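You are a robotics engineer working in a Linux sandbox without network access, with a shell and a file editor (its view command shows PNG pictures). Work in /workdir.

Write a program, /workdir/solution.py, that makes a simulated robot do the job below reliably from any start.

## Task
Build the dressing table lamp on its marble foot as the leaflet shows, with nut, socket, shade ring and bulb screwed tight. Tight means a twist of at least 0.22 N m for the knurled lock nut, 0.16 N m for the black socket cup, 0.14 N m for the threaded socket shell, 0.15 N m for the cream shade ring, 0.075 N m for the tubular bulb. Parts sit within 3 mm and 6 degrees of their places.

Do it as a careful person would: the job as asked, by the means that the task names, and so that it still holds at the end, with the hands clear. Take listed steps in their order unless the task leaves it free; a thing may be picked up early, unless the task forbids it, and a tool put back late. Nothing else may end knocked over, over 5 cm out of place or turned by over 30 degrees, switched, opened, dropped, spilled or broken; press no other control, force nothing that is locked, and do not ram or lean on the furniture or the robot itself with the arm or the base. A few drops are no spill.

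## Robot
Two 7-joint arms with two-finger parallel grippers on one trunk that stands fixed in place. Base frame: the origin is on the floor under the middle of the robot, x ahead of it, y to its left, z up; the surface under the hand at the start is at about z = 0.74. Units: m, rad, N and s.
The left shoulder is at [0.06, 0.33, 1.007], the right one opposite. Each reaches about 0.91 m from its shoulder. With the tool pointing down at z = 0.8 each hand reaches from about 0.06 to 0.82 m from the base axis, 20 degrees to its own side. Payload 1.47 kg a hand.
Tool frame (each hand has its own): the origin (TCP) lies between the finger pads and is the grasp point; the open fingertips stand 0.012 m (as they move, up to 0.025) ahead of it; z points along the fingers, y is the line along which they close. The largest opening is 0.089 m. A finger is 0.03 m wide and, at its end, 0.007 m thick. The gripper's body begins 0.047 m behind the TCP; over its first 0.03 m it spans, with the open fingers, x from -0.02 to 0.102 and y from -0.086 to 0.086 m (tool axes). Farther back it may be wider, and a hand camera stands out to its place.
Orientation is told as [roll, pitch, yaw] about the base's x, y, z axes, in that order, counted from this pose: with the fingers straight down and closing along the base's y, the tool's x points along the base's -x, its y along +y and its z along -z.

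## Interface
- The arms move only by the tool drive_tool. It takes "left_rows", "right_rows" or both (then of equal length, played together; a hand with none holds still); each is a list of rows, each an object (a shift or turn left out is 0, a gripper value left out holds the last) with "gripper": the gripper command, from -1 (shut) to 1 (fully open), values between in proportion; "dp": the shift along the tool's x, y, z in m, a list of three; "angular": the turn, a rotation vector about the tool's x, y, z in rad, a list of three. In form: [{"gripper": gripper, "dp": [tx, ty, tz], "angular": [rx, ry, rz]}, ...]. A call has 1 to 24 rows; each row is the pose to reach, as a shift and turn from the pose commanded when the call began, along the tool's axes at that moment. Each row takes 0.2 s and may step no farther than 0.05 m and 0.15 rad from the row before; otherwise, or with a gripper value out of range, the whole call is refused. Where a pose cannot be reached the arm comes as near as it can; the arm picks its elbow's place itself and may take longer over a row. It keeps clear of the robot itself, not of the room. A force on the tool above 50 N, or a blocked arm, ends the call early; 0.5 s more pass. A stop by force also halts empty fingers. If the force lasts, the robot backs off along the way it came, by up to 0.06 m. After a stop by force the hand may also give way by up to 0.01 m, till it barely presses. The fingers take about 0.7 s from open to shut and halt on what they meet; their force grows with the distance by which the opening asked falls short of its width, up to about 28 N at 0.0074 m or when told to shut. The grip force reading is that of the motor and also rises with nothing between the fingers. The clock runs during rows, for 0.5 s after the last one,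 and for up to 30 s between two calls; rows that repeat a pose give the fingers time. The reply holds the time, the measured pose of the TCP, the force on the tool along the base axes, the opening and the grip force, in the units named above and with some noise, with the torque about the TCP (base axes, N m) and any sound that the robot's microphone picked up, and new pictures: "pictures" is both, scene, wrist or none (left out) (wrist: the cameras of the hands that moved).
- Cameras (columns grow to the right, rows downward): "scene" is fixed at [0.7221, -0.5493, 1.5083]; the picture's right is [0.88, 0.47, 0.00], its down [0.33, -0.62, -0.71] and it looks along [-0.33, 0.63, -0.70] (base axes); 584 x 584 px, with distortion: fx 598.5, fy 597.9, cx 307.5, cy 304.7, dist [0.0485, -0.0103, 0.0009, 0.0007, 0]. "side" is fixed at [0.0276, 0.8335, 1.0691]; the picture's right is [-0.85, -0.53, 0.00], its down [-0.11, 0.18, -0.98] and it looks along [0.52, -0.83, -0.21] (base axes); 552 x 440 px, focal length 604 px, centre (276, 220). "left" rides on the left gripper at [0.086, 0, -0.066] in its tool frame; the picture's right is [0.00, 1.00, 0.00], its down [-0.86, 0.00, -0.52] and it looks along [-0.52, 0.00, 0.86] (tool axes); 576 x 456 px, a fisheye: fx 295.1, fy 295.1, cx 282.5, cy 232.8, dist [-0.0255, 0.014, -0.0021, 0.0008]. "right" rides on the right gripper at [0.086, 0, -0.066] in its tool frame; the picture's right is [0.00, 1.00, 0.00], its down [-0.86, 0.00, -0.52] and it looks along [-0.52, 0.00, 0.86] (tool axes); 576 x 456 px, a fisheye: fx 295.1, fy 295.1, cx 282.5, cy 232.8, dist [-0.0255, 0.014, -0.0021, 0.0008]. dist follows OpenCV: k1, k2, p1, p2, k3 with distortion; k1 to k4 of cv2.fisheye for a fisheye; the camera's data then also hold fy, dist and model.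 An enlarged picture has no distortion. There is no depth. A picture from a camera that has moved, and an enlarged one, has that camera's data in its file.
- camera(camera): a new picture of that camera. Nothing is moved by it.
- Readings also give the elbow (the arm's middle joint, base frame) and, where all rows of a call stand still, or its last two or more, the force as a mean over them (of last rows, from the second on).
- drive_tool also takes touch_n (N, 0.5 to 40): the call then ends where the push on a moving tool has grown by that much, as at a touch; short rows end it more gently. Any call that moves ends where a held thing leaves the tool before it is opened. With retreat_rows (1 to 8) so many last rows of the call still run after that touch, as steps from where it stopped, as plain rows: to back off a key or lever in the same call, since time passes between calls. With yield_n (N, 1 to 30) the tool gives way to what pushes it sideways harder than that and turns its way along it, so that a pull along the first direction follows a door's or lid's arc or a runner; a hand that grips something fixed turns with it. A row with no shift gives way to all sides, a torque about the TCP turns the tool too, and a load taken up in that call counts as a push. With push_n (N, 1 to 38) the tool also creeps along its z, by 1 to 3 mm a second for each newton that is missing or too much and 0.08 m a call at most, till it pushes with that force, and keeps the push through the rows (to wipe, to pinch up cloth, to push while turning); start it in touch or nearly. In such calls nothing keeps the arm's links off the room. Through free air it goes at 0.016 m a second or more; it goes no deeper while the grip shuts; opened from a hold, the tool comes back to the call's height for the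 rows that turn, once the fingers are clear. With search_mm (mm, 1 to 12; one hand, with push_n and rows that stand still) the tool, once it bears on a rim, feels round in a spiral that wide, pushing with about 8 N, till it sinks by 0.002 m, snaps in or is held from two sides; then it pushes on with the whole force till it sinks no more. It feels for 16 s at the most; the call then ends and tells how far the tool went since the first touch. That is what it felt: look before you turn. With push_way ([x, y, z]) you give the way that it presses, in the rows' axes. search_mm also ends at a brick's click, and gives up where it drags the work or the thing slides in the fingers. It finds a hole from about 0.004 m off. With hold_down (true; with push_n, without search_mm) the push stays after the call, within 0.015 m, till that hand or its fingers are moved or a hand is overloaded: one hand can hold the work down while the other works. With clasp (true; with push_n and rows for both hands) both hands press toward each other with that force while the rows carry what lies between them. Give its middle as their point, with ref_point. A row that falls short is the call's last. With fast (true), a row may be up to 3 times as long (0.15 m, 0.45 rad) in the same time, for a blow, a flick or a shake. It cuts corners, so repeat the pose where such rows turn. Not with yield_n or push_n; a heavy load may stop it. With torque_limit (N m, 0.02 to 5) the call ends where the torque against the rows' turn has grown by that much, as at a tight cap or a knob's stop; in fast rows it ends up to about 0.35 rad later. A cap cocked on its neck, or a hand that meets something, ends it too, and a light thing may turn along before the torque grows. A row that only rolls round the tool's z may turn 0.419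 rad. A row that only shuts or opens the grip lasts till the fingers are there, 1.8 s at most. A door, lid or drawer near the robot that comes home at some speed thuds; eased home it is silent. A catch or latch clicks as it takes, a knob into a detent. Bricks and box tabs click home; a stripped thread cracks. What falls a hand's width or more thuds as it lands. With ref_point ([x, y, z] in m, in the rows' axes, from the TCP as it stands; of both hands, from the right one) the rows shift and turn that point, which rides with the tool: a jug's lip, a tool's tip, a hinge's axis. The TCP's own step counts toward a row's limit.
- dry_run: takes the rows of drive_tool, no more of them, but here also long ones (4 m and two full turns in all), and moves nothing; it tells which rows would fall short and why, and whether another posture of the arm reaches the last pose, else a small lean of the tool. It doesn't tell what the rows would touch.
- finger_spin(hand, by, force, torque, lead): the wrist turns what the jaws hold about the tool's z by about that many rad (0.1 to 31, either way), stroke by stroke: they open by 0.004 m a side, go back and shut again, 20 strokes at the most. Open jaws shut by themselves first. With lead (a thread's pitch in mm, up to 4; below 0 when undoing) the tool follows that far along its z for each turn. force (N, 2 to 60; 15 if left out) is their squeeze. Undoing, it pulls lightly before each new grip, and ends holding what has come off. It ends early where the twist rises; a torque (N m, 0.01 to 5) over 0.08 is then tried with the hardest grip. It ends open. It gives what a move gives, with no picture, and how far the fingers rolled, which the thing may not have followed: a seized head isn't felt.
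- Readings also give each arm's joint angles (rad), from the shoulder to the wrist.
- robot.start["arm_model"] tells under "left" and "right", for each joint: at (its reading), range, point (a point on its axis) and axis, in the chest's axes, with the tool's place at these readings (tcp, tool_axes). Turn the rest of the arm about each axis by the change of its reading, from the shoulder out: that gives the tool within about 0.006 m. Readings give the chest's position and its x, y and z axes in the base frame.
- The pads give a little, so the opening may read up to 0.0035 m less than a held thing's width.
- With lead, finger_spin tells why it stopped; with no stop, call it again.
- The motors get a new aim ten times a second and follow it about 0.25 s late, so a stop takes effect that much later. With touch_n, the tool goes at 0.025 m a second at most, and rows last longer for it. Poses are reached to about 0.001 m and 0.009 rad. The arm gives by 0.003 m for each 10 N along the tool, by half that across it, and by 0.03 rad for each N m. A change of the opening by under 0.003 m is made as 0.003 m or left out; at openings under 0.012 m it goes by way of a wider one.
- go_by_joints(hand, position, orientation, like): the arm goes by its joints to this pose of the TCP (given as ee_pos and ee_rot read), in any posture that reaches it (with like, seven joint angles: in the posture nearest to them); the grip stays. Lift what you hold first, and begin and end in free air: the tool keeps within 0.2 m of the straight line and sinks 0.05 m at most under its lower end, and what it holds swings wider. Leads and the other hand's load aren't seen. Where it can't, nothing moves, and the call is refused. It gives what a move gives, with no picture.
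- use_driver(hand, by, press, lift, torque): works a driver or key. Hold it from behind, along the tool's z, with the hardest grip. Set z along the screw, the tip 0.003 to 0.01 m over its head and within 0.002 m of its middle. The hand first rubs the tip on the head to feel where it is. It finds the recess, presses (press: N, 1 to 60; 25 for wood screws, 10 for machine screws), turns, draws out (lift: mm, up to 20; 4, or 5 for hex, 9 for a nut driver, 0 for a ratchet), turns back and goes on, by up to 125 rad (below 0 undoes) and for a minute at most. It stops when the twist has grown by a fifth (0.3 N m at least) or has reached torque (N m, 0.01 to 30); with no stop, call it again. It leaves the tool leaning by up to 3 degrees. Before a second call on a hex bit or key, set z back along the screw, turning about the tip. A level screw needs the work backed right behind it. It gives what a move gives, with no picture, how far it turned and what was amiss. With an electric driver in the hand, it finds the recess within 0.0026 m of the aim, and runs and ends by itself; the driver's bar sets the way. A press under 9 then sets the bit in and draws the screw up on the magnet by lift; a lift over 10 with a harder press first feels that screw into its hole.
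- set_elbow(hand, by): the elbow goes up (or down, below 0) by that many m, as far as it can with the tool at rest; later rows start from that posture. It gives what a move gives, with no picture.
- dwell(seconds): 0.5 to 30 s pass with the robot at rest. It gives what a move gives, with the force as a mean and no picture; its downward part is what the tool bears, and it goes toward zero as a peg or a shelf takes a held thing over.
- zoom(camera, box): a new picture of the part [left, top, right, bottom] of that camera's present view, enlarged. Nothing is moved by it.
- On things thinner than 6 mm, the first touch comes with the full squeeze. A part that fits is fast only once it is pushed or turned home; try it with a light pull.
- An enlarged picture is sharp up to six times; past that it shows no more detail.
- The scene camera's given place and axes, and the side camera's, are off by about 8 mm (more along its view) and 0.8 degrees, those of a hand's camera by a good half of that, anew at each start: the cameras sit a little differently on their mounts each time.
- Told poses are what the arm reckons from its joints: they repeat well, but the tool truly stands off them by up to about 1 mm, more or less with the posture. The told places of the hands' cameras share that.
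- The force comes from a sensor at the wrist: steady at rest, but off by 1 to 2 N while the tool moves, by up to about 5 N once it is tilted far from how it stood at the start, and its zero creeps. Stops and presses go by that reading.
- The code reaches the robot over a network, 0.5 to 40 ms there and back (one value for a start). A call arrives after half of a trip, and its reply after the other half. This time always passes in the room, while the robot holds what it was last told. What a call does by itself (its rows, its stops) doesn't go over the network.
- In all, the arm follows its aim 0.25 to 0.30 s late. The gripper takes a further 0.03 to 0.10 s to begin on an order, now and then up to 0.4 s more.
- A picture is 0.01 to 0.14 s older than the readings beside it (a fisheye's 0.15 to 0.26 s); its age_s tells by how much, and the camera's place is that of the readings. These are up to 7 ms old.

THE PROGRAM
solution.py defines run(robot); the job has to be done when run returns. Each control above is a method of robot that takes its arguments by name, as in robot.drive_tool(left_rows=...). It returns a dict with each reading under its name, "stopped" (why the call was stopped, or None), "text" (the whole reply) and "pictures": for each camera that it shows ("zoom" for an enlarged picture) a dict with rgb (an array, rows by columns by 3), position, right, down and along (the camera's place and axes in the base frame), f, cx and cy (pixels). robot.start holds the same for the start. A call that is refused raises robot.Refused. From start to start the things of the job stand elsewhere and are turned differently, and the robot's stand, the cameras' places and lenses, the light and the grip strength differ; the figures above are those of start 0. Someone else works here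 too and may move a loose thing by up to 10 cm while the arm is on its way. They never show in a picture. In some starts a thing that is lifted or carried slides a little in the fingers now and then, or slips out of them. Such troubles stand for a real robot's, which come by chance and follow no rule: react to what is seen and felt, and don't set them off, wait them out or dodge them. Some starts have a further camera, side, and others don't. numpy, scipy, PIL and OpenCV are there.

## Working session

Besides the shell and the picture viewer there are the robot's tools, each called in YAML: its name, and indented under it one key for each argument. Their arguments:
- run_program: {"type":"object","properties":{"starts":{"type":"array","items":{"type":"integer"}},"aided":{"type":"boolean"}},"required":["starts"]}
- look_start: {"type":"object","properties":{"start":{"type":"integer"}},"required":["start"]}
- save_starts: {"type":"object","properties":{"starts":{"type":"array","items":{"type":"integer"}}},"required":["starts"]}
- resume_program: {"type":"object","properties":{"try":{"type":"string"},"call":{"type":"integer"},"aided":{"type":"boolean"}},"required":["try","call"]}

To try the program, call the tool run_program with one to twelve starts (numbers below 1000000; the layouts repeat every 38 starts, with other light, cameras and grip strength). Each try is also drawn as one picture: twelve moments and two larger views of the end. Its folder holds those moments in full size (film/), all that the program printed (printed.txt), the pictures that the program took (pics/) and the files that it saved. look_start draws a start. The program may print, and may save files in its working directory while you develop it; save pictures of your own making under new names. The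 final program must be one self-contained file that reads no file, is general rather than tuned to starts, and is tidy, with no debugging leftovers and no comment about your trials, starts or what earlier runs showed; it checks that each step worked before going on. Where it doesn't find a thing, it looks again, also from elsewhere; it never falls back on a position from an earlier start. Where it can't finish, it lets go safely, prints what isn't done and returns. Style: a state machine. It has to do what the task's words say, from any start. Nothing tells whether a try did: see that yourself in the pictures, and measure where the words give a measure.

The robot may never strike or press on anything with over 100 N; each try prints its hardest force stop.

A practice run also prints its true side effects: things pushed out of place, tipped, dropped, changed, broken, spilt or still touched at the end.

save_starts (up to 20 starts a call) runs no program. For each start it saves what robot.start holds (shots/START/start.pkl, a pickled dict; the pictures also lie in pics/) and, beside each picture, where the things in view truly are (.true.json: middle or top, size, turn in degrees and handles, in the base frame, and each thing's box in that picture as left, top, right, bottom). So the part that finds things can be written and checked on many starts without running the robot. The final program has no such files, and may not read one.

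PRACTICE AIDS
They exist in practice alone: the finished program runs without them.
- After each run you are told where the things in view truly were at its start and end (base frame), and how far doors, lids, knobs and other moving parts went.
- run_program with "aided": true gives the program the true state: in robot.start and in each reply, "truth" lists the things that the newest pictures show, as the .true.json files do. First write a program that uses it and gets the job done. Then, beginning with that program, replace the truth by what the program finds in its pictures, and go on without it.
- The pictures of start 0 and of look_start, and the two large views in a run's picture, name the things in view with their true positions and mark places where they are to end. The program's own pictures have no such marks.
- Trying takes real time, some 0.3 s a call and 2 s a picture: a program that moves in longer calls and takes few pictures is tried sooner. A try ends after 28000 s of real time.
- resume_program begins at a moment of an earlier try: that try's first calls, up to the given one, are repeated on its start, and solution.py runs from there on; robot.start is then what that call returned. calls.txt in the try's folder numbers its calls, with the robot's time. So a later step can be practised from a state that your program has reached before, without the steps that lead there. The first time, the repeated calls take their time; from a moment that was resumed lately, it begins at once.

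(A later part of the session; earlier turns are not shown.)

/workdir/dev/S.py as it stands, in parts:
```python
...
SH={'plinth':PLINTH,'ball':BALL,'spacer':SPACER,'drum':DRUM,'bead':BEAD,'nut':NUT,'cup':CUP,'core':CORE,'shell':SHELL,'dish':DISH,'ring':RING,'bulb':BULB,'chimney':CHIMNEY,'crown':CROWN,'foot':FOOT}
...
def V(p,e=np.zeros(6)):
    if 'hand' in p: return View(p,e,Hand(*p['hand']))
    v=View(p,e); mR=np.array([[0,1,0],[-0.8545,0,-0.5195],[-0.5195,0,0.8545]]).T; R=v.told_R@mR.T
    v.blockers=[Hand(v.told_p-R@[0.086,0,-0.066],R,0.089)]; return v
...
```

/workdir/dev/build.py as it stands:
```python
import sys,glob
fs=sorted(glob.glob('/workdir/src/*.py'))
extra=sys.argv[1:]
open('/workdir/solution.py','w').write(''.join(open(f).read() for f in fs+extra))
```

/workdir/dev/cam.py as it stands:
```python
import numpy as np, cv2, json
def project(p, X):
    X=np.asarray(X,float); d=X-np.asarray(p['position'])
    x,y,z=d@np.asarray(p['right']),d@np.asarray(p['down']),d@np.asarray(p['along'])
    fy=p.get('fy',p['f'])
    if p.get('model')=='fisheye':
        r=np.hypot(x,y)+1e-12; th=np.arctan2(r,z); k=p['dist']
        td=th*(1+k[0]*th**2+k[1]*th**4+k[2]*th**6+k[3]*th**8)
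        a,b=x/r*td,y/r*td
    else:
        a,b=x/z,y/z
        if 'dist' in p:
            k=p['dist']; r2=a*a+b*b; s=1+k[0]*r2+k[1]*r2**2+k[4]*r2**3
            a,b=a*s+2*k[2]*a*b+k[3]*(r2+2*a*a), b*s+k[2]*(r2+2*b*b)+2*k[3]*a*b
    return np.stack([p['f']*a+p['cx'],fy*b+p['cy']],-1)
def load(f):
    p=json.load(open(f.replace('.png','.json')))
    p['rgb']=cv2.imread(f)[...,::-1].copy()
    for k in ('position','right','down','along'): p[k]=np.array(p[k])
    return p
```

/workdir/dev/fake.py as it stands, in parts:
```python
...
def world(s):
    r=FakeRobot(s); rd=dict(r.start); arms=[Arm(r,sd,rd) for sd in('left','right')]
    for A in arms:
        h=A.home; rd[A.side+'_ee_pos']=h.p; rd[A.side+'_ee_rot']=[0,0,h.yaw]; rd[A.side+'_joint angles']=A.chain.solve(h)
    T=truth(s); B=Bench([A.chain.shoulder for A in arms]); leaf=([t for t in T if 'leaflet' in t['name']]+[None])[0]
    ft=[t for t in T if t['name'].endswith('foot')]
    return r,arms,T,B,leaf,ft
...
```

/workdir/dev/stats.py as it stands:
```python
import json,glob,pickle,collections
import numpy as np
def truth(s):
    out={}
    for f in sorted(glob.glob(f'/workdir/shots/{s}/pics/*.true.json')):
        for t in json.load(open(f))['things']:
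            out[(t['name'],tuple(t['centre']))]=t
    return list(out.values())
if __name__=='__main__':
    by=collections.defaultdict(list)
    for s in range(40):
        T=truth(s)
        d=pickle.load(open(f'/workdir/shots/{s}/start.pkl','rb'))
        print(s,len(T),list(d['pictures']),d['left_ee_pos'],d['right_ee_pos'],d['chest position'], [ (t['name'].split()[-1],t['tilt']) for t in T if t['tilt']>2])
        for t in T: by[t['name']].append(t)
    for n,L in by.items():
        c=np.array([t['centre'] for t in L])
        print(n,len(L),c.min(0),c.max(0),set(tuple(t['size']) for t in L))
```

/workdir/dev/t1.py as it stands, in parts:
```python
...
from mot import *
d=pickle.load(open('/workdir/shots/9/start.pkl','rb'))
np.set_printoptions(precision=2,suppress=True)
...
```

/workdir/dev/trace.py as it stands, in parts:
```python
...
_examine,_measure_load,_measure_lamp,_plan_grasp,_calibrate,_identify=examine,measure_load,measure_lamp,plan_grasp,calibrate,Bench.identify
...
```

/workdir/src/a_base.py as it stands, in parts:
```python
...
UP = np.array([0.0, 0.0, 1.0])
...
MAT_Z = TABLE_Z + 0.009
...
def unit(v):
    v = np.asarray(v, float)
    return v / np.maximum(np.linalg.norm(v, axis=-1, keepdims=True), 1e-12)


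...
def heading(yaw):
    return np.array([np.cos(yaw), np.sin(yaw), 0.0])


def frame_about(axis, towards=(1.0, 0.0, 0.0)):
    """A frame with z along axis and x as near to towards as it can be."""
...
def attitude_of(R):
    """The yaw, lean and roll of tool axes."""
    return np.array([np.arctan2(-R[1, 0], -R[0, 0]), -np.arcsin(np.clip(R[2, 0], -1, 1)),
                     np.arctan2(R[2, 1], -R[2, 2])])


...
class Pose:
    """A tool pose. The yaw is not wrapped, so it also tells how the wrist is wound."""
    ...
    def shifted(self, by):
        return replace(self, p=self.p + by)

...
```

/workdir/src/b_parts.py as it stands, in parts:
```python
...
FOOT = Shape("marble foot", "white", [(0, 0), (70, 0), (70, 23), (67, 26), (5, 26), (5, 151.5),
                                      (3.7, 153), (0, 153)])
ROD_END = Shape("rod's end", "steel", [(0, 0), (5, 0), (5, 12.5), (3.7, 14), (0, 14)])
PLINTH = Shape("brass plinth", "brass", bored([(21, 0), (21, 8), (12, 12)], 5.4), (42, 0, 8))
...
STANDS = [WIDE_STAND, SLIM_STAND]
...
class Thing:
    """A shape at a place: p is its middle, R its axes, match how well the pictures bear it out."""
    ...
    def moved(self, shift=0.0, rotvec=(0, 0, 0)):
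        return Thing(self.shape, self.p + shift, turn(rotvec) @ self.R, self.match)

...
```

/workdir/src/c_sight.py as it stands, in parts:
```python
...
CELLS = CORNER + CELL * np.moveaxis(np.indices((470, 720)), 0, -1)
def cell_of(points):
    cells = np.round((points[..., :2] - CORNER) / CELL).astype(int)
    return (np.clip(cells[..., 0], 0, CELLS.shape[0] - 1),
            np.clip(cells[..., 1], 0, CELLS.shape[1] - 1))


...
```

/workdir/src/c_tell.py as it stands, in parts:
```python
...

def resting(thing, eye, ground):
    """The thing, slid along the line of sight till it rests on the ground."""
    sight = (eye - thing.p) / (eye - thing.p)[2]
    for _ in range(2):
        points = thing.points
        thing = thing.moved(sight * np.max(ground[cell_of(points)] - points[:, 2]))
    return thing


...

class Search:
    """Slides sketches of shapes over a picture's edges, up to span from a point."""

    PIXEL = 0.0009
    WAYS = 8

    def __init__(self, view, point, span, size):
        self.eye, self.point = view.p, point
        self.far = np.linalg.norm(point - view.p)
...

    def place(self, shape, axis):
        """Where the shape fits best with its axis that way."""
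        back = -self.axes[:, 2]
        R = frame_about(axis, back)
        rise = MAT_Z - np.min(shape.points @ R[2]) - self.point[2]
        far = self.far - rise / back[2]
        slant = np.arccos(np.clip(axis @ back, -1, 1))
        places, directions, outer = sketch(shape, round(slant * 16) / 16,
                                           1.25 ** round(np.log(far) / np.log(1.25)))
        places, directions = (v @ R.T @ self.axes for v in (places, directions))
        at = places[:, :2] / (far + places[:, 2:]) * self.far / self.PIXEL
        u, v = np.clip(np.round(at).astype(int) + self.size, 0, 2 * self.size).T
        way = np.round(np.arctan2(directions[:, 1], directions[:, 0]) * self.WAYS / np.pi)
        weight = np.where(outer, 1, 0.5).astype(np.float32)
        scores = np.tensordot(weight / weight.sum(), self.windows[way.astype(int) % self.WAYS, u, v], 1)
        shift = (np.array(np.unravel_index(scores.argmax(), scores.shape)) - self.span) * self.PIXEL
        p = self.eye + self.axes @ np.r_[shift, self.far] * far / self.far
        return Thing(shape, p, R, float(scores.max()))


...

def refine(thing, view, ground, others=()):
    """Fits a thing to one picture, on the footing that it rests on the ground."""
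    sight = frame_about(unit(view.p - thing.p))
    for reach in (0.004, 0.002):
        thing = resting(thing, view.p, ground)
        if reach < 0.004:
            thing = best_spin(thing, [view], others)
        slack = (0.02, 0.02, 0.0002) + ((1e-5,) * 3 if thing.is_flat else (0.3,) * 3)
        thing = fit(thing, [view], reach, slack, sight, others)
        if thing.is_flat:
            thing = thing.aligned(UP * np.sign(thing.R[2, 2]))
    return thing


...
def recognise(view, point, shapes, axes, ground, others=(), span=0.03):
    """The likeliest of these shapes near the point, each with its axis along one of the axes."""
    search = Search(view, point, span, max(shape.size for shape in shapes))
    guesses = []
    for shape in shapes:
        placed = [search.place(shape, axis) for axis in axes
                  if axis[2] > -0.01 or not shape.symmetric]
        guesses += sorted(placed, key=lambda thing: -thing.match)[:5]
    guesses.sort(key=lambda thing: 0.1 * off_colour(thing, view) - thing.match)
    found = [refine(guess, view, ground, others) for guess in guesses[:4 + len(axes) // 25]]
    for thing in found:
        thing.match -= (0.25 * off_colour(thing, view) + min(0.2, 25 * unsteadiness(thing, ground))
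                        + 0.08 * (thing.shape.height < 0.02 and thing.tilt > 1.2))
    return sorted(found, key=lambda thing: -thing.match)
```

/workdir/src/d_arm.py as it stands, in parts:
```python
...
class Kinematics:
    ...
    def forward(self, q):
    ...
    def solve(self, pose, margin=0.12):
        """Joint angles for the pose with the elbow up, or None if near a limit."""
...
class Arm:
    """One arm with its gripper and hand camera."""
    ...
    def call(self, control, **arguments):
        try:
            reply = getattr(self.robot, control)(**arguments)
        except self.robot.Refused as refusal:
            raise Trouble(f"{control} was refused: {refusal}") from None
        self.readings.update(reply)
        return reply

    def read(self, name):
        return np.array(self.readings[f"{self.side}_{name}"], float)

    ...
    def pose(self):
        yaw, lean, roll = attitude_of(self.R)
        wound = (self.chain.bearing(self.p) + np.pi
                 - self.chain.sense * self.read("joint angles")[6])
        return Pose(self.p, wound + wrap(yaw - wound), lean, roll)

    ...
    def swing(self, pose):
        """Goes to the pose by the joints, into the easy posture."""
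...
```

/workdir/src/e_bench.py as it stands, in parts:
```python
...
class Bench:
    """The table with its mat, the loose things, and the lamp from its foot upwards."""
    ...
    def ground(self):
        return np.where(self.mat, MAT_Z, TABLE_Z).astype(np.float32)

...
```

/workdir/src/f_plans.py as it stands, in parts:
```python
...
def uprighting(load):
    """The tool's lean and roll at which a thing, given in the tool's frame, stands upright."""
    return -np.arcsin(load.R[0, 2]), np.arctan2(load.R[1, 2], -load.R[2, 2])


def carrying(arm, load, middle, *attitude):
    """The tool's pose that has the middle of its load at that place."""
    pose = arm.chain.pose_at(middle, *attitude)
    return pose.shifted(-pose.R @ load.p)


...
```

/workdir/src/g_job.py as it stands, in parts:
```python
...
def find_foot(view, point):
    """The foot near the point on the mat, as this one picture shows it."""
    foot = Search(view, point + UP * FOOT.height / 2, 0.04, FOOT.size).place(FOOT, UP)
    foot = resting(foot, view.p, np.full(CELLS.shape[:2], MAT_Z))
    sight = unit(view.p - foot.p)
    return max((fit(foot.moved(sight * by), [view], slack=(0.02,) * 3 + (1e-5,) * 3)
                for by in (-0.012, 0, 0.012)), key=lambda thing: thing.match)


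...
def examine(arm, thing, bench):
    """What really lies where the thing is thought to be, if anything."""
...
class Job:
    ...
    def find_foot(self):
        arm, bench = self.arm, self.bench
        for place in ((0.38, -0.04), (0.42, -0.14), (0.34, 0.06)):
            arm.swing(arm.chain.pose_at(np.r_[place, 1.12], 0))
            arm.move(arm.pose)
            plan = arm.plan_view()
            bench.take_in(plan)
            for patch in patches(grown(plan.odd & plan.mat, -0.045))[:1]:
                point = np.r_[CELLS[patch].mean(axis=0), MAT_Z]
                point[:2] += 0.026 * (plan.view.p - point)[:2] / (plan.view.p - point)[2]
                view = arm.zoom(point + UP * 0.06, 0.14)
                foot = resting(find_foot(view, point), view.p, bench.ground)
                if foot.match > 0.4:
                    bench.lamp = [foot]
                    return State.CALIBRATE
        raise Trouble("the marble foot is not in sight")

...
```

```bash
cd /workdir; grep -n -B8 -A3 'fell short' runs/015_start0/log.txt | cut -c1-330 | head -30; python3 -c "
import pickle,numpy as np
d=pickle.load(open('shots/0/start.pkl','rb'))
for s in ('left','right'):
    m=d['arm_model'][s]; print(s,m['range']); print(np.round(m['point'],3).tolist())
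"; grep -h REFUSED runs/015*/log.txt | sort | uniq -c
```

```text
263-185 t292.6 0.2+1.8 go_by_joints r  [0.277,0.2372,1.0835] [-0.003,0.328,3.126] [-0.4,0.0,-0.5] 0.089 [1.326,0.396,0.002,1.239,-0.323,1.433,1.375]  
264-186 t294.5 0.0+0.8 drive_tool r  [0.2765,0.238,1.0835] [-0.003,0.328,3.126] [0.0,-0.1,0.0] 0.0413 [1.326,0.4,0.003,1.234,-0.323,1.435,1.377]  
265-187 t296.8 0.0+1.1 drive_tool r  [0.2756,0.2367,0.8084] [0.0,0.326,3.136] [0.0,-0.2,0.0] 0.0413 [1.307,0.593,-0.016,1.73,-0.442,0.778,1.611]  
266-188 t 0.0+0.8 zoom r   
267-# examine spacer p=[282.9, 237.8, 750.9] ax=[-0.587, 0.006, 0.809] m=0.77 -> spacer p=[285.4, 238.5, 752.5] ax=[-0.595, 0.0, 0.804] m=0.88 ERR [-1.6, -0.5, 1.5] tilt 36/35 yaw -28.0
268-# ===== PICK brass spacer troubles 0
269-189 t298.6 0.9+0.8 drive_tool r  [0.2785,0.2385,0.8105] [-0.002,0.342,3.135] [-0.2,-0.1,0.0] 0.0413 [1.314,0.597,-0.024,1.721,-0.454,0.782,1.62]  
270-190 t300.8 0.0+1.0 drive_tool r {'touch_n': 6} [0.2785,0.2388,0.7862] [-0.002,0.342,3.135] [-0.1,0.0,-0.1] 0.0413 [1.318,0.641,-0.033,1.724,-0.469,0.737,1.644]  ['right hand out of reach, approached as far as the arm can: row 8 (row 8: the arm would meet the other arm; short by 0.006 m and 0.0 rad)']
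271:# !!!!! TROUBLE pick the right arm fell short
272-# ===== RECOVER brass spacer troubles 1
273-191 t301.5 0.0+0.6 drive_tool r  [0.2785,0.2388,0.7863] [-0.002,0.34,3.134] [0.1,0.0,-0.3] 0.0413 [1.318,0.641,-0.033,1.724,-0.469,0.737,1.644]  
274-192 t302.8 0.0+0.7 drive_tool r  [0.2788,0.2382,0.8116] [-0.003,0.34,3.134] [0.0,0.1,-0.4] 0.0413 [1.314,0.593,-0.024,1.723,-0.454,0.782,1.62]  
left [[-3.05433, 3.05433], [-2.02458, 2.05949], [-3.05433, 3.05433], [-0.05236, 3.15905], [-3.05433, 3.05433], [-1.65806, 3.10669], [-3.05433, 3.05433]]
[[0.06, 0.33, 0.0], [0.06, 0.33, 0.0], [0.09, 0.198, 0.26], [0.141, 0.212, 0.261], [0.477, 0.31, 0.246], [0.477, 0.31, 0.246], [0.548, 0.34, 0.148]]
right [[-3.05433, 3.05433], [-2.02458, 2.05949], [-3.05433, 3.05433], [-0.05236, 3.15905], [-3.05433, 3.05433], [-1.65806, 3.10669], [-3.05433, 3.05433]]
[[0.06, -0.33, 0.0], [0.06, -0.33, 0.0], [0.008, -0.384, 0.283], [0.048, -0.353, 0.296], [0.322, -0.134, 0.313], [0.322, -0.134, 0.313], [0.381, -0.087, 0.216]]
      1 # 103 go_by_joints REFUSED it found no way there; nothing moved
      1 # 104 go_by_joints REFUSED it found no way there; nothing moved
      1 # 129 go_by_joints REFUSED it found no way there; nothing moved
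      1 # 130 go_by_joints REFUSED it found no way there; nothing moved
      1 # 131 go_by_joints REFUSED it found no way there; nothing moved
      1 # 151 go_by_joints REFUSED it found no way there; nothing moved
      1 # 152 go_by_joints REFUSED it found no way there; nothing moved
      1 # 188 go_by_joints REFUSED it found no way there; nothing moved
```

```bash
cd /workdir/dev; export OMP_NUM_THREADS=1; cat > t15.py <<'E'
from fake import *
r,arms,T,B,leaf,ft=world(3)
A=arms[0]
load=Thing(PLINTH,np.array([10.3,-1.2,20.4])/1000,frame_about(unit([-0.506,0.003,-0.863])))
for yaw in np.arange(-1,6.5,np.pi/12):
    pose=carrying(A,load,np.array([.494,-.0854,.948]),yaw,*uprighting(load))
    print(round(pose.yaw,2),A.chain.solve(pose),A.chain.solve(pose.shifted(-UP*.167)) is not None)
E
python3 t15.py; grep -h -B3 REFUSED ../runs/015_start9/log.txt | cut -c1-200 | head -20;  grep -h -B3 REFUSED ../runs/015_start3/log.txt | cut -c1-200 | grep -v '^#'
```

```text
5.28 [0.7256 0.1358 0.0181 2.069  0.2941 0.4369 2.6501] True
-0.74 None True
-0.48 [ 0.8075  0.1385 -0.0209  2.0584 -0.3561  0.4619 -2.5487] True
-0.21 [ 0.856   0.1707 -0.0256  1.9825 -0.5316  0.6125 -2.1423] True
0.05 [ 0.906   0.2267 -0.0264  1.8762 -0.5955  0.7983 -1.8414] True
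0.31 [ 0.9432  0.3065 -0.023   1.7395 -0.5971  0.9963 -1.6035] True
0.57 [ 0.9642  0.4074 -0.0183  1.5714 -0.5658  1.1972 -1.4019] True
0.83 [ 0.9692  0.5274 -0.0141  1.3703 -0.5169  1.399  -1.2208] True
1.09 [ 0.9601  0.6693 -0.0109  1.1273 -0.4586  1.6055 -1.0508] True
1.36 [ 0.9411  0.8556 -0.013   0.7988 -0.3937  1.8357 -0.8904] True
1.62 None True
1.88 None False
2.14 None False
2.4 None False
2.67 None False
2.93 None False
3.19 None True
3.45 [0.5822 0.8142 0.0114 0.874  0.4111 1.7808 0.9209] True
3.71 [0.5644 0.6415 0.0116 1.1768 0.4734 1.5583 1.0832] True
3.97 [0.5577 0.5047 0.015  1.4102 0.5292 1.3529 1.2544] True
4.24 [0.5654 0.3886 0.0195 1.6045 0.5742 1.151  1.4384] True
4.5 [0.5892 0.2916 0.0242 1.7666 0.5992 0.9503 1.6459] True
4.76 [0.6288 0.2161 0.0269 1.8977 0.5862 0.7541 1.8945] True
5.02 [0.6789 0.1644 0.0255 1.9989 0.5017 0.5738 2.2147] True
5.28 [0.7256 0.1358 0.0181 2.069  0.2941 0.4369 2.6501] True
-0.74 None True
-0.48 [ 0.8075  0.1385 -0.0209  2.0584 -0.3561  0.4619 -2.5487] True
-0.21 [ 0.856   0.1707 -0.0256  1.9825 -0.5316  0.6125 -2.1423] True
0.05 [ 0.906   0.2267 -0.0264  1.8762 -0.5955  0.7983 -1.8414] True
149 t229.6 0.0+1.2 drive_tool l  [0.4926,0.0166,0.9519] [0.005,-0.534,-1.173] [0.1,0.6,-0.8] 0.0404 [0.55,-0.007,0.017,2.255,0.614,0.518,2.056]  
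# ===== ALIGN brass plinth troubles 3
150 t230.9 0.1+0.9 drive_tool l  [0.4929,0.0161,0.9774] [0.005,-0.534,-1.173] [0.4,0.5,-0.8] 0.0404 [0.541,-0.044,0.016,2.224,0.559,0.579,2.114]  
# 151 go_by_joints REFUSED it found no way there; nothing moved
--
# ===== RECOVER brass plinth troubles 4
151 t232.1 0.2+0.7 drive_tool l  [0.4928,0.0161,0.9772] [0.005,-0.534,-1.173] [0.4,0.6,-0.7] 0.0404 [0.541,-0.044,0.016,2.225,0.559,0.579,2.114]  
# ===== ALIGN brass plinth troubles 4
# 152 go_by_joints REFUSED it found no way there; nothing moved
--
186 t307.0 0.0+1.3 drive_tool l  [0.4926,0.016,0.9524] [0.0,-0.534,-0.953] [0.2,0.6,-0.8] 0.0404 [0.532,-0.031,0.077,2.313,0.473,0.389,2.402]  
# ===== ALIGN brass plinth troubles 8
187 t308.3 0.2+0.9 drive_tool l  [0.4923,0.0158,0.9773] [0.0,-0.534,-0.953] [0.0,0.6,-0.6] 0.0404 [0.522,-0.072,0.077,2.283,0.422,0.457,2.452]  
# 188 go_by_joints REFUSED it found no way there; nothing moved
101 t140.1 0.0+3.7 drive_tool l  [0.4925,-0.0857,0.9508] [-0.003,-0.527,1.33] [0.1,-0.9,-1.9] 0.0414 [0.927,0.805,0.016,0.942,-0.415,1.737,-0.871]  
102 t141.5 0.2+0.9 drive_tool l  [0.4927,-0.0857,0.9756] [-0.003,-0.527,1.33] [0.2,-0.6,-1.6] 0.0414 [0.932,0.82,0.01,0.846,-0.419,1.81,-0.902]  
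--
103 t142.7 0.2+0.7 drive_tool l  [0.4927,-0.0857,0.9755] [-0.003,-0.527,1.33] [0.1,-0.5,-1.6] 0.0414 [0.932,0.82,0.012,0.846,-0.419,1.81,-0.902]  
--
127 t202.6 0.0+3.6 drive_tool l  [0.4935,-0.0857,0.9512] [0.009,-0.527,1.296] [-0.1,-0.9,-1.5] 0.0414 [0.927,0.801,0.016,0.948,-0.419,1.73,-0.899]  
128 t204.2 0.2+1.0 drive_tool l  [0.4938,-0.0858,1.0012] [0.009,-0.527,1.296] [0.1,-0.7,-1.4] 0.0414 [0.941,0.852,0.003,0.723,-0.426,1.892,-0.967]  
--
129 t205.4 0.2+0.7 drive_tool l  [0.4938,-0.0858,1.0011] [0.009,-0.527,1.296] [0.0,-0.6,-1.4] 0.0414 [0.941,0.852,0.003,0.723,-0.426,1.89,-0.967]  
--
130 t206.7 0.5+0.7 drive_tool l  [0.4938,-0.0858,1.0011] [0.009,-0.527,1.296] [0.0,-0.6,-1.3] 0.0414 [0.941,0.852,0.003,0.723,-0.426,1.89,-0.967]  
```

```bash
cd /workdir/dev; export OMP_NUM_THREADS=1; cat > t15.py <<'E'
from fake import *
import re,ast
def stats(A,qa,qb):
    P=np.array([A.chain.forward(q)[0] for q in np.linspace(qa,qb,30)])
    d=P[-1]-P[0]; s=np.clip((P-P[0])@d/(d@d+1e-9),0,1)
    return round(min(P[0,2],P[-1,2])-P[:,2].min(),3), round(np.linalg.norm(P-P[0]-s[:,None]*d,axis=1).max(),3)
r,arms,T,B,leaf,ft=world(3)
A=arms[0]
print(stats(A,[0.932,0.82,0.01,0.846,-0.419,1.81,-0.902],[0.5644,0.6415,0.0116,1.1768,0.4734,1.5583,1.0832]))
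print(stats(A,[0.932,0.82,0.01,0.846,-0.419,1.81,-0.902],[0.7256,0.1358,0.0181,2.069,0.2941,0.4369,2.6501]))
print(stats(A,[0.932,0.82,0.012,0.846,-0.419,1.81,-0.902],[0.876,0.215,-0.003,1.899,-0.597,0.761,-1.888]))
r,arms,T,B,leaf,ft=world(9)
A=arms[0]
load=Thing(PLINTH,np.array([10.3,-1.2,20.4])/1000,frame_about(unit([-0.506,0.003,-0.863])))
for yaw in (0.1,1.3,2.6):
    q=A.chain.solve(carrying(A,load,np.array([.494,.0161,.948]),yaw,*uprighting(load)))
    print(q, q is not None and stats(A,[0.541,-0.044,0.016,2.224,0.559,0.579,2.114],q))
# accepted ones
for s in (0,3,9,29):
    r,arms,T,B,leaf,ft=world(s); last={}; out=[]
    for l in open('../runs/015_start%d/log.txt'%s):
        w=l.split()
        if l[0]!='#' and w[3] in('go_by_joints','drive_tool','finger_spin'):
            q=ast.literal_eval([x for x in w if x.count(',')==6][0]); A=arms[w[4]=='r']
            if w[3]=='go_by_joints' and w[4] in last: out.append(stats(A,last[w[4]],q))
            last[w[4]]=q
    out=np.array(out); print(s,np.sort(out[:,0])[-5:],np.sort(out[:,1])[-5:])
E
python3 t15.py
```

```text
(np.float64(0.021), np.float64(0.025))
(np.float64(0.017), np.float64(0.05))
(np.float64(0.0), np.float64(0.029))
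[ 0.7466  0.0025 -0.0081  2.1625 -0.6227  0.706  -1.8756] (np.float64(0.01), np.float64(0.016))
[ 0.8308  0.4329 -0.0065  1.4862 -0.4403  1.5289 -0.9283] (np.float64(0.021), np.float64(0.047))
[0.6078 0.8109 0.0013 0.8361 0.0408 2.0234 0.0762] (np.float64(0.002), np.float64(0.052))
0 [0.    0.    0.    0.    0.002] [0.085 0.086 0.093 0.219 0.219]
3 [0. 0. 0. 0. 0.] [0.041 0.068 0.09  0.093 0.148]
9 [0.    0.    0.    0.001 0.007] [0.064 0.067 0.093 0.099 0.107]
29 [0.    0.    0.    0.003 0.003] [0.093 0.116 0.129 0.132 0.255]
```

```bash
cd /workdir; cat > dev/probe1.py <<'E'


import sys,pickle
sys.path.insert(0,'/workdir/dev')
def run(robot):
    st=pickle.load(open('/workdir/shots/9/start.pkl','rb')); rd=dict(robot.start)
    class R0:
        start=st; Refused=robot.Refused
        def __getattr__(s,n): return getattr(robot,n)
    A=Arm(R0(),'left',dict(st)); A.readings=rd
    base=A.pose; f=open('probe.txt','w')
    load=Thing(PLINTH,np.array([10.3,-1.2,20.4])/1000,frame_about(unit([-0.506,0.003,-0.863])))
    def tr(pose):
        q0=A.read('joint angles'); q=A.chain.solve(pose)
        if q is None: print('noik',np.round(pose.attitude,2),file=f); return False
        try: A.swing(pose); ok='ok'
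        except Trouble as e: ok='REF'
        print(ok,np.round(pose.p,3),np.round(pose.attitude,2),np.round(q0,2),np.round(q,2),file=f,flush=True); return ok=='ok'
    for dz in (0,0.08):
        b=base.shifted(UP*dz); tr(b)
        for yaw in (4.4,3.6,3.0,2.6,2.0,1.3,0.7,0.1):
            if tr(replace(b,yaw=yaw)): tr(b)
    b=replace(base.shifted(UP*.05),lean=0); tr(b)
    for yaw in (2.6,1.3,0.1):
        if tr(replace(b,yaw=yaw)): tr(b)
    b=base
    tr(b)
    for yaw in (4.4,3.6,3.0,2.6,2.0,1.3,0.7,0.1): tr(replace(b,yaw=yaw))
E
python3 dev/build.py dev/probe1.py
```

```text
(no output)
```

resume_program:
  try: "015_start9"
  call: 150

```text
start 9: the program ran to its end; ended at 325 s after 40 calls; force stops 0; side effects: none; picture: runs/016_start9/film.png
truly, at the start (base frame, m): brass plinth middle [0.393, 0.255, 0.755], turned -90.0 degrees; teal ceramic ball middle [0.608, 0.138, 0.767], turned -13.0 degrees; brass spacer middle [0.361, 0.167, 0.754], turned -169.0 degrees; walnut drum middle [0.584, 0.236, 0.758], turned -60.0 degrees; brass spacer middle [0.358, 0.113, 0.754], turned 22.0 degrees; pink ceramic bead middle [0.455, 0.205, 0.76], turned 12.0 degrees; porcelain core middle [0.419, -0.114, 0.769], turned -81.0 degrees; brass gallery dish middle [0.397, -0.196, 0.754], turned 83.0 degrees; amber glass chimney middle [0.354, -0.055, 0.791], turned 159.0 degrees; brass crown middle [0.63, 0.034, 0.763], turned -157.0 degrees; knurled lock nut middle [0.518, 0.125, 0.754], turned -119.0 degrees; black socket cup middle [0.327, 0.304, 0.752], turned 27.0 degrees; threaded socket shell middle [0.612, -0.264, 0.767], turned 55.0 degrees; cream shade ring middle [0.673, -0.146, 0.749], turned 175.0 degrees; tubular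 bulb middle [0.555, -0.259, 0.783], turned -80.0 degrees; marble lamp foot middle [0.493, 0.015, 0.825], turned -90.0 degrees
truly, at the end (base frame, m): brass plinth middle [0.507, -0.074, 0.755], turned -37.0 degrees; teal ceramic ball middle [0.608, 0.138, 0.767], turned -13.0 degrees; brass spacer middle [0.361, 0.167, 0.754], turned -169.0 degrees; walnut drum middle [0.584, 0.236, 0.758], turned -60.0 degrees; brass spacer middle [0.358, 0.113, 0.754], turned 22.0 degrees; pink ceramic bead middle [0.455, 0.205, 0.76], turned 12.0 degrees; porcelain core middle [0.419, -0.114, 0.769], turned -81.0 degrees; brass gallery dish middle [0.397, -0.196, 0.754], turned 82.0 degrees; amber glass chimney middle [0.354, -0.055, 0.791], turned 159.0 degrees; brass crown middle [0.63, 0.034, 0.763], turned -157.0 degrees; knurled lock nut middle [0.518, 0.125, 0.754], turned -119.0 degrees; black socket cup middle [0.327, 0.304, 0.752], turned 27.0 degrees; threaded socket shell middle [0.612, -0.264, 0.767], turned 55.0 degrees; cream shade ring middle [0.673, -0.146, 0.749], turned 175.0 degrees; tubular bulb middle [0.555, -0.259, 0.783], turned -80.0 degrees; marble lamp foot middle [0.493, 0.015, 0.825], turned -90.0 degrees
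```

```bash
cd /workdir; cat runs/016_start9/probe.txt | sed 's/  */ /g'; cat runs/016_start9/printed.txt | tail -5; tail -45 runs/016_start9/calls.txt | cut -c1-150 | head -50
```

```text
ok [0.493 0.016 0.977] [5.11 0.53 0.01] [ 0.54 -0.04 0.02 2.22 0.56 0.58 2.11] [ 0.55 -0.04 0.01 2.22 0.56 0.58 2.11]
ok [0.493 0.016 0.977] [4.4 0.53 0.01] [ 0.54 -0.04 0.02 2.22 0.56 0.58 2.11] [0.42 0.15 0.01 1.91 0.6 1.09 1.4 ]
ok [0.493 0.016 0.977] [5.11 0.53 0.01] [ 0.45 0.15 -0.02 1.91 0.61 1.09 1.39] [ 0.55 -0.04 0.01 2.22 0.56 0.58 2.11]
ok [0.493 0.016 0.977] [3.6 0.53 0.01] [ 0.54 -0.04 0.02 2.22 0.55 0.59 2.11] [0.44 0.48 0.01 1.4 0.41 1.61 0.84]
ok [0.493 0.016 0.977] [5.11 0.53 0.01] [0.39 0.48 0.06 1.4 0.39 1.61 0.86] [ 0.55 -0.04 0.01 2.22 0.56 0.58 2.11]
ok [0.493 0.016 0.977] [3. 0.53 0.01] [ 0.53 -0.04 0.02 2.22 0.56 0.58 2.11] [0.52 0.71 0. 1. 0.21 1.93 0.41]
ok [0.493 0.016 0.977] [5.11 0.53 0.01] [0.52 0.71 0.02 1. 0.21 1.92 0.42] [ 0.55 -0.04 0.01 2.22 0.56 0.58 2.11]
ok [0.493 0.016 0.977] [2.6 0.53 0.01] [ 0.54 -0.04 0.01 2.22 0.56 0.58 2.12] [0.61 0.81 0. 0.83 0.04 2.04 0.08]
ok [0.493 0.016 0.977] [5.11 0.53 0.01] [0.58 0.81 0.06 0.82 0.01 2.04 0.09] [ 0.55 -0.04 0.01 2.22 0.56 0.58 2.11]
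ok [0.493 0.016 0.977] [2. 0.53 0.01] [ 0.55 -0.04 0.01 2.22 0.56 0.58 2.11] [ 0.73 0.71 -0. 1. -0.21 1.92 -0.44]
ok [0.493 0.016 0.977] [5.11 0.53 0.01] [ 0.72 0.71 0.02 1. -0.22 1.92 -0.43] [ 0.55 -0.04 0.01 2.22 0.56 0.58 2.11]
ok [0.493 0.016 0.977] [1.3 0.53 0.01] [ 0.59 -0.04 -0.03 2.22 0.56 0.59 2.11] [ 0.83 0.43 -0.01 1.47 -0.44 1.55 -0.93]
ok [0.493 0.016 0.977] [5.11 0.53 0.01] [ 0.8 0.43 0.04 1.48 -0.46 1.55 -0.93] [ 0.55 -0.04 0.01 2.22 0.56 0.58 2.11]
ok [0.493 0.016 0.977] [0.7 0.53 0.01] [ 0.59 -0.04 -0.03 2.22 0.55 0.58 2.12] [ 0.84 0.19 -0.01 1.86 -0.59 1.15 -1.35]
ok [0.493 0.016 0.977] [5.11 0.53 0.01] [ 0.8 0.19 0.03 1.85 -0.59 1.16 -1.34] [ 0.55 -0.04 0.01 2.22 0.56 0.58 2.11]
REF [0.493 0.016 0.977] [0.1 0.53 0.01] [ 0.6 -0.04 -0.04 2.22 0.55 0.58 2.12] [ 0.75 -0. -0.01 2.15 -0.62 0.72 -1.88]
ok [0.493 0.016 1.057] [5.11 0.53 0.01] [ 0.6 -0.04 -0.04 2.22 0.55 0.58 2.12] [ 0.53 -0.12 -0. 2.08 0.44 0.78 2.25]
ok [0.493 0.016 1.057] [4.4 0.53 0.01] [ 0.57 -0.12 -0.04 2.08 0.43 0.78 2.25] [0.41 0.11 0. 1.75 0.56 1.27 1.51]
ok [0.493 0.016 1.057] [5.11 0.53 0.01] [ 0.52 0.11 -0.11 1.74 0.57 1.28 1.5 ] [ 0.53 -0.12 -0. 2.08 0.44 0.78 2.25]
ok [0.493 0.016 1.057] [3.6 0.53 0.01] [ 0.57 -0.12 -0.04 2.08 0.44 0.78 2.25] [0.43 0.49 0. 1.16 0.42 1.82 0.93]
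ok [0.493 0.016 1.057] [5.11 0.53 0.01] [0.38 0.48 0.07 1.17 0.4 1.81 0.94] [ 0.53 -0.12 -0. 2.08 0.44 0.78 2.25]
noik [3. 0.53 0.01]
noik [2.6 0.53 0.01]
noik [2. 0.53 0.01]
REF [0.493 0.016 1.057] [1.3 0.53 0.01] [ 0.49 -0.12 0.04 2.08 0.44 0.78 2.25] [ 0.84 0.43 -0. 1.25 -0.45 1.75 -1.02]
REF [0.493 0.016 1.057] [0.7 0.53 0.01] [ 0.49 -0.12 0.04 2.08 0.44 0.78 2.25] [ 0.85 0.14 -0. 1.69 -0.55 1.34 -1.45]
REF [0.493 0.016 1.057] [0.1 0.53 0.01] [ 0.49 -0.12 0.04 2.08 0.44 0.78 2.25] [ 0.77 -0.07 -0. 2.01 -0.52 0.91 -2.01]
ok [0.493 0.016 1.027] [5.11 0. 0.01] [ 0.49 -0.12 0.04 2.08 0.44 0.78 2.25] [ 0.63 0.19 -0. 1.63 -0. 1.31 2.6 ]
ok [0.493 0.016 1.027] [2.6 0. 0.01] [ 0.54 0.19 0.1 1.64 -0.02 1.31 2.61] [0.63 0.19 0. 1.63 0.01 1.32 0.08]
ok [0.493 0.016 1.027] [5.11 0. 0.01] [ 0.6 0.19 0.02 1.63 -0. 1.32 0.09] [ 0.63 0.19 -0. 1.63 -0. 1.31 2.6 ]
ok [0.493 0.016 1.027] [1.3 0. 0.01] [ 0.66 0.19 -0.04 1.63 0. 1.31 2.59] [ 0.63 0.2 0. 1.62 0. 1.33 -1.22]
REF [0.493 0.016 1.027] [5.11 0. 0.01] [ 0.57 0.2 0.06 1.63 -0.01 1.32 -1.2 ] [ 0.63 0.19 -0. 1.63 -0. 1.31 2.6 ]
ok [0.493 0.016 1.027] [0.1 0. 0.01] [ 0.66 0.19 -0.03 1.63 0. 1.32 1.84] [ 0.63 0.2 -0. 1.63 -0. 1.32 -2.41]
ok [0.493 0.016 1.027] [5.11 0. 0.01] [ 0.58 0.19 0.05 1.63 -0.01 1.32 -2.41] [ 0.63 0.19 -0. 1.63 -0. 1.31 2.6 ]
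ok [0.493 0.016 0.977] [5.11 0.53 0.01] [ 0.7 0.19 -0.08 1.63 0.01 1.32 2.58] [ 0.55 -0.04 0.01 2.22 0.56 0.58 2.11]
ok [0.493 0.016 0.977] [4.4 0.53 0.01] [ 0.62 -0.04 -0.07 2.22 0.55 0.58 2.12] [0.42 0.15 0.01 1.91 0.6 1.09 1.4 ]
ok [0.493 0.016 0.977] [3.6 0.53 0.01] [0.42 0.16 0.01 1.9 0.6 1.09 1.4 ] [0.44 0.48 0.01 1.4 0.41 1.61 0.84]
ok [0.493 0.016 0.977] [3. 0.53 0.01] [0.43 0.47 0.01 1.4 0.41 1.61 0.84] [0.52 0.71 0. 1. 0.21 1.93 0.41]
ok [0.493 0.016 0.977] [2.6 0.53 0.01] [0.52 0.71 0.02 1. 0.2 1.92 0.42] [0.61 0.81 0. 0.83 0.04 2.04 0.08]
ok [0.493 0.016 0.977] [2. 0.53 0.01] [0.58 0.81 0.06 0.82 0.01 2.05 0.09] [ 0.73 0.71 -0. 1. -0.21 1.92 -0.44]
ok [0.493 0.016 0.977] [1.3 0.53 0.01] [ 0.7 0.72 0.05 0.99 -0.24 1.93 -0.42] [ 0.83 0.43 -0.01 1.47 -0.44 1.55 -0.93]
ok [0.493 0.016 0.977] [0.7 0.53 0.01] [ 0.81 0.43 0.02 1.47 -0.45 1.55 -0.93] [ 0.84 0.19 -0.01 1.86 -0.59 1.15 -1.35]
ok [0.493 0.016 0.977] [0.1 0.53 0.01] [ 0.76 0.19 0.09 1.85 -0.61 1.17 -1.34] [ 0.75 -0. -0.01 2.15 -0.62 0.72 -1.88]
142 222.4 s drive_tool
143 222.4 s zoom
144 222.5 s zoom
145 223.9 s drive_tool
146 225.1 s drive_tool
147 226.2 s drive_tool
148 228.3 s drive_tool
149 229.6 s drive_tool
150 230.9 s drive_tool
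151 231.7 s go_by_joints
152 233.2 s go_by_joints
153 234.7 s go_by_joints
154 236.9 s go_by_joints
155 239.1 s go_by_joints
156 241.7 s go_by_joints
157 244.3 s go_by_joints
158 247.4 s go_by_joints
159 250.5 s go_by_joints
160 254.2 s go_by_joints
161 257.8 s go_by_joints
162 261.9 s go_by_joints
163 266.0 s go_by_joints
164 270.6 s go_by_joints
165 275.2 s go_by_joints
166 276.4 s go_by_joints
167 278.0 s go_by_joints
168 279.5 s go_by_joints
169 281.8 s go_by_joints
170 284.0 s go_by_joints
171 285.4 s go_by_joints
172 288.9 s go_by_joints
173 292.5 s go_by_joints
174 297.5 s go_by_joints
175 301.4 s go_by_joints
176 306.9 s go_by_joints
177 313.2 s go_by_joints
178 315.0 s go_by_joints
179 316.5 s go_by_joints
180 317.9 s go_by_joints
181 319.1 s go_by_joints
182 320.2 s go_by_joints
183 321.5 s go_by_joints
184 322.8 s go_by_joints
185 324.0 s go_by_joints
186 325.4 s go_by_joints
```

```bash
cd /workdir; grep -h -A0 finger_spin runs/015_start29/log.txt | cut -c1-520; grep -h '^# lamp' runs/015_start29/log.txt | sed 's/ p=/ /g; s/ax=\[-\?0.0, -\?0.0, 1.0\]//g' | tail -18 | cut -c1-200
```

```text
246 t440.9 0.0+83.5 finger_spin l {'by': 31, 'lead': 1.0, 'torque': 0.27} [0.3931,0.0648,0.912] [0.009,0.0,-0.152] [0.0,-0.6,0.1] 0.0413 [0.496,-0.075,0.178,2.29,0.007,0.93,-2.623]  ['fingers rolled: 18.326', 'strokes: 7']
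247 t500.9 0.0+76.7 finger_spin l {'by': 31, 'lead': 1.0, 'torque': 0.27} [0.3932,0.0649,0.91] [-0.003,-0.004,-0.161] [0.1,-0.6,0.1] 0.0413 [0.452,-0.08,0.216,2.302,0.023,0.913,-2.649]  ['fingers rolled: 15.708', 'strokes: 6']
248 t534.3 0.0+43.3 finger_spin l {'by': 31, 'lead': 1.0, 'torque': 0.27} [0.3935,0.0649,0.9097] [-0.002,0.007,-3.084] [-0.1,-0.3,0.0] 0.0413 [0.309,-0.082,0.361,2.3,0.028,0.913,0.71] the twist at the wrist rose to the torque asked for ['fingers rolled: 3.578', 'strokes: 4']
--
278 t638.6 0.0+66.6 finger_spin r {'by': 31, 'lead': 1.0, 'torque': 0.2} [0.3933,0.0651,0.9267] [0.007,0.005,1.225] [0.4,0.0,0.2] 0.0475 [0.775,0.199,0.101,1.913,-0.019,1.038,2.798]  ['fingers rolled: 18.5', 'strokes: 7']
279 t659.1 0.0+18.6 finger_spin r {'by': 31, 'lead': 1.0, 'torque': 0.2} [0.3935,0.0654,0.9268] [0.002,0.0,-2.094] [0.2,-0.1,0.1] 0.0475 [0.524,0.208,0.372,1.92,-0.089,1.031,-0.112] the twist at the wrist rose to the torque asked for ['fingers rolled: 0.017', 'strokes: 2']
--
329 t792.3 0.0+71.7 finger_spin r {'by': 31, 'lead': 1.5, 'torque': 0.175} [0.3934,0.0647,0.9516] [0.002,-0.007,1.389] [0.4,-0.4,-0.3] 0.04 [0.717,0.166,0.161,1.887,-0.024,1.086,2.639]  ['fingers rolled: 18.326', 'strokes: 7']
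330 t812.4 0.0+21.5 finger_spin r {'by': 31, 'lead': 1.5, 'torque': 0.175} [0.3929,0.0642,0.9516] [0.002,0.014,-2.209] [0.7,-0.2,-0.2] 0.0392 [0.525,0.166,0.367,1.899,-0.068,1.075,-0.012] the twist at the wrist rose to the torque asked for ['fingers rolled: 0.349', 'strokes: 2']
--
382 t950.8 0.0+68.9 finger_spin l {'by': 31, 'lead': 2.0, 'torque': 0.185} [0.3926,0.0648,0.9611] [-0.009,-0.005,-0.137] [-0.1,-0.4,0.4] 0.0597 [0.571,-0.145,0.096,2.218,0.021,1.059,-2.621]  ['fingers rolled: 18.326', 'strokes: 7']
383 t1007.1 0.0+61.8 finger_spin l {'by': 31, 'lead': 2.0, 'torque': 0.185} [0.3936,0.0648,0.9591] [0.009,-0.003,2.699] [0.0,-0.2,0.3] 0.0589 [0.351,-0.14,0.304,2.211,0.059,1.066,0.18] the twist at the wrist rose to the torque asked for ['fingers rolled: 9.46', 'strokes: 6']
--
409 t1099.1 0.0+56.8 finger_spin r {'by': 31, 'lead': 2.5, 'torque': 0.095} [0.3931,0.0645,0.9894] [-0.001,0.003,-1.48] [0.5,0.1,0.0] 0.0332 [0.536,0.148,0.356,1.806,-0.052,1.196,-0.754] the twist at the wrist rose to the torque asked for ['fingers rolled: 12.619', 'strokes: 7']
# lamp end [394.1, 64.5, 895.0]  m=0.00 -> end [394.4, 63.3, 895.0]  m=0.80 
# lamp nut [394.6, 64.0, 888.0]  m=0.83 -> nut [394.7, 64.1, 888.0]  m=0.79 ERR [1.7, -0.9, 0.0] tilt 0/0 yaw 21.0
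# lamp end [394.1, 64.5, 895.0]  m=0.00 -> end [392.3, 64.6, 895.0]  m=0.79 
# lamp cup [391.8, 64.3, 906.0]  m=0.74 spin=81.6 -> cup [392.3, 64.2, 906.0]  m=0.84 spin=89.9 ERR [-0.7, -0.8, -1.0] tilt 0/0 yaw 91.0
# lamp cup [392.3, 64.2, 906.0]  m=0.84 spin=89.9 -> cup [391.9, 64.4, 906.0]  m=0.85 spin=90.3 ERR [-1.1, -0.6, -1.0] tilt 0/0 yaw 91.0
# lamp core [392.3, 64.9, 925.0]  m=0.71 spin=90.0 -> core [391.8, 64.6, 925.0]  m=0.85 spin=90.0 ERR [-1.2, -0.4, -0.0] tilt 0/0 yaw -1.0
# lamp core [391.8, 64.6, 925.0]  m=0.85 spin=90.0 -> core [392.2, 64.4, 925.0]  m=0.86 spin=114.0 ERR [-0.8, -0.6, -0.0] tilt 0/0 yaw -1.0
# lamp shell [391.8, 63.4, 931.0]  m=0.51 -> shell [392.7, 64.7, 931.0]  m=0.73 ERR [-0.3, -0.3, -0.0] tilt 0/0 yaw -115.0
# lamp shell [392.7, 64.7, 931.0]  m=0.73 -> shell [392.5, 64.4, 931.0]  m=0.73 ERR [-0.5, -0.6, -0.0] tilt 0/0 yaw -115.0
# lamp dish [392.7, 65.3, 928.0]  m=0.79 -> dish [392.8, 65.6, 928.0]  m=0.88 ERR [-1.2, -0.4, -0.0] tilt 0/0 yaw 158.0
# lamp shell [392.7, 64.7, 931.0]  m=0.73 -> shell [395.1, 63.7, 931.0]  m=0.61 ERR [2.1, -1.3, -0.0] tilt 0/0 yaw -115.0
# lamp ring [395.4, 63.8, 935.5]  m=0.75 -> ring [395.4, 63.5, 935.5]  m=0.72 ERR [2.4, -1.5, 0.5] tilt 0/0 yaw 168.0
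# lamp ring [395.4, 63.5, 935.5]  m=0.72 -> ring [392.4, 64.1, 935.5]  m=0.78 ERR [-0.6, -0.9, 0.5] tilt 0/0 yaw 168.0
# lamp bulb [392.5, 64.7, 964.0]  m=0.67 -> bulb [392.6, 64.4, 964.0]  m=0.83 ERR [-0.4, -0.6, 0.0] tilt 0/0 yaw -132.0
# lamp dish [392.8, 65.6, 928.0]  m=0.88 -> dish [392.3, 64.5, 928.0]  m=0.89 ERR [-0.7, -0.5, -0.0] tilt 0/0 yaw 151.0
# lamp chimney [392.2, 65.3, 968.5]  m=0.84 -> chimney [392.1, 65.5, 968.5]  m=0.79 ERR [-0.9, -0.5, 0.5] tilt 0/0 yaw -16.0
# lamp chimney [392.1, 65.5, 968.5]  m=0.79 -> chimney [394.4, 65.0, 968.5]  m=0.73 ERR [1.4, -1.0, 0.5] tilt 0/0 yaw -16.0
# lamp crown [395.1, 64.3, 1018.0]  m=0.80 -> crown [395.0, 64.4, 1018.0]  m=0.77 ERR [1.0, -0.6, -0.0] tilt 0/0 yaw 101.0
```

```bash
cd /workdir
python3 - <<'E'
import re
p='/workdir/src/c_tell.py'; s=open(p).read()
a=s.index('def resting'); b=s.index('class Search')
s=s[:a]+'''def resting(thing, eye, level):
    """The thing, slid along the line of sight till its lowest point is at that level."""
    sight = (eye - thing.p) / (eye - thing.p)[2]
    return thing.moved(sight * (level - thing.points[:, 2].min()))


def unsteadiness(thing, ground):
    """How deep it sinks into the ground, and how far its middle lies outside what it rests on."""
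    points = thing.points
    levels = [ground[cell_of(points + 0.003 * heading(yaw))] for yaw in np.arange(4) * np.pi / 2]
    sunk = max(0.0, np.max(np.min(levels, axis=0) - points[:, 2]))
    gaps = points[:, 2] - np.max(levels, axis=0)
    support = cv2.convexHull(np.float32(1000 * points[gaps < max(gaps.min(), 0) + 0.002, :2]))
    outside = -cv2.pointPolygonTest(support, (1000 * thing.p[:2]).tolist(), True) / 1000
    return sunk + max(0.0, gaps.min()) + max(0.0, outside)


'''+s[b:]
s=s.replace('''    def place(self, shape, axis):
        """Where the shape fits best with its axis that way."""''','''    def place(self, shape, axis, level):
        """Where the shape fits best, with its axis that way and resting at that level."""''')
s=s.replace('rise = MAT_Z - np.min','rise = level - np.min')
s=s.replace('def refine(thing, view, ground, others=()):\n    """Fits a thing to one picture, on the footing that it rests on the ground."""','def refine(thing, view, level, others=()):\n    """Fits a thing to one picture, on the footing that it rests at that level."""')
s=s.replace('thing = resting(thing, view.p, ground)','thing = resting(thing, view.p, level)')
s=s.replace('search.place(shape, axis) for axis','search.place(shape, axis, ground[cell_of(point)]) for axis')
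s=s.replace('''    found = [refine(guess, view, ground, others) for guess in guesses[:4 + len(axes) // 25]]
''','''    found = [refine(guess, view, level, others) for guess in guesses[:4 + len(axes) // 25]
             for level in np.unique(ground[cell_of(guess.p + 1.5 * (guess.points - guess.p))])]
''')
open(p,'w').write(s)
p='/workdir/src/g_job.py'; s=open(p).read()
s=s.replace('''.place(FOOT, UP)
    foot = resting(foot, view.p, np.full(CELLS.shape[:2], MAT_Z))''','''.place(FOOT, UP, MAT_Z)
    foot = resting(foot, view.p, MAT_Z)''').replace('resting(find_foot(view, point), view.p, bench.ground)','resting(find_foot(view, point), view.p, MAT_Z)')
open(p,'w').write(s)
E
cat > dev/replay.py <<'E'
from S import *
BY={s.name:s for s in list(SH.values())+STANDS+[ROD_END]}
def T(t): return t and Thing(BY[t[0]],t[1],t[2],t[3])
def ld(f):
    d=pickle.load(open(f,'rb')); v=d['view']; v['rgb']=cv2.imread(f.rsplit('/',1)[0]+'/v%03d.png'%v['n'])[...,::-1].copy()
    view=V(v,d['err']); view.cast=v['cast']; d['V']=view; return d
class FA:
    def __init__(s,d):
        s.d=d; p,R,g=d['view']['hand']; s.pose=Pose(p,*attitude_of(R)); s.load=T(d.get('load')) if d['kind']!='load' else T(d['thing']); s.p,s.R,s.gap=p,R,g
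    def zoom(s,*a): return s.d['V']
def bench_of(d):
    B=Bench([]); m=np.zeros(CELLS.shape[:2],np.uint8); cv2.fillConvexPoly(m,np.round(cv2.boxPoints(d['mat'])*8).astype(np.int32),1,shift=3); B.mat=m>0
    o=[T(t) for t in d['others']]; i=[k for k,t in enumerate(o) if t.shape is FOOT][0]; B.things,B.lamp=o[:i],o[i:]; return B
def err(t,truth):
    X=[x for x in (truth or []) if t is not None and x['name'].split()[-1]==t.shape.name.split()[-1]]
    if not X: return None,''
    x=min(X,key=lambda x:np.linalg.norm(t.p-x['centre'])); e=(t.p-x['centre'])*1000
    return e,'%s m=%.2f err %s tilt %.0f/%s'%(t.shape.name.split()[-1],t.match,np.round(e,1).tolist(),np.degrees(t.tilt),x['tilt'])
E
cat > dev/t16.py <<'E'
from replay import *
for f in sorted(glob.glob(sys.argv[1]+'/v*_examine.pkl')):
    d=ld(f); B=bench_of(d); th=T(d['thing']); B.things.append(th); t0=time.time()
    r=examine(FA(d),th,B); e,s=err(r,d['truth']); e0,s0=err(T(d['got']),d['truth'])
    if len(sys.argv)>2 or e is None or np.abs(e).max()>1.5 or r.match<.7 or e0 is None or np.abs(e0).max()>1.5: print(f.split('runs/')[1][:-12],s,'| was',s0,'%.1fs'%(time.time()-t0),flush=True)
E
cd dev; export OMP_NUM_THREADS=1; python3 t16.py '../runs/015*'
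```

```text
015_start0/v188 spacer m=0.89 err [-2.2, -0.5, -0.1] tilt 36/35 | was spacer m=0.88 err [-1.6, -0.5, 1.5] tilt 36/35 0.8s
015_start0/v199 spacer m=0.86 err [-0.0, 1.0, -0.1] tilt 35/35 | was spacer m=0.65 err [5.0, 1.9, 6.2] tilt 37/35 0.9s
015_start0/v203 spacer m=0.84 err [0.2, 1.4, -0.2] tilt 35/35 | was spacer m=0.64 err [5.8, 0.6, 6.5] tilt 37/35 0.7s
015_start0/v229 spacer m=0.88 err [0.0, 0.3, -0.0] tilt 36/36 | was spacer m=0.61 err [9.0, -1.5, 9.4] tilt 41/36 0.9s
015_start0/v233 spacer m=0.83 err [0.6, 0.6, -0.0] tilt 37/36 | was spacer m=0.63 err [6.7, 1.3, 7.4] tilt 38/36 0.7s
015_start29/v308 shell m=0.63 err [-1.0, -0.3, -0.4] tilt 0/0 | was shell m=0.64 err [-1.0, -0.3, -0.4] tilt 0/0 0.8s
015_start29/v362 ring m=0.67 err [1.4, -1.0, 0.4] tilt 0/0 | was ring m=0.68 err [1.1, -1.0, 0.0] tilt 0/0 0.5s
015_start29/v392 bulb m=0.69 err [-1.0, -0.6, 0.0] tilt 0/0 | was bulb m=0.69 err [-1.0, -0.6, 0.0] tilt 0/0 0.8s
015_start29/v440 crown m=0.79 err [1.6, -0.5, -0.1] tilt 0/0 | was crown m=0.79 err [1.6, -0.5, -0.1] tilt 0/0 1.6s
015_start9/v108 plinth m=0.81 err [2.3, -1.6, -0.0] tilt 0/0 | was plinth m=0.81 err [2.3, -1.6, -0.0] tilt 0/0 0.5s
```

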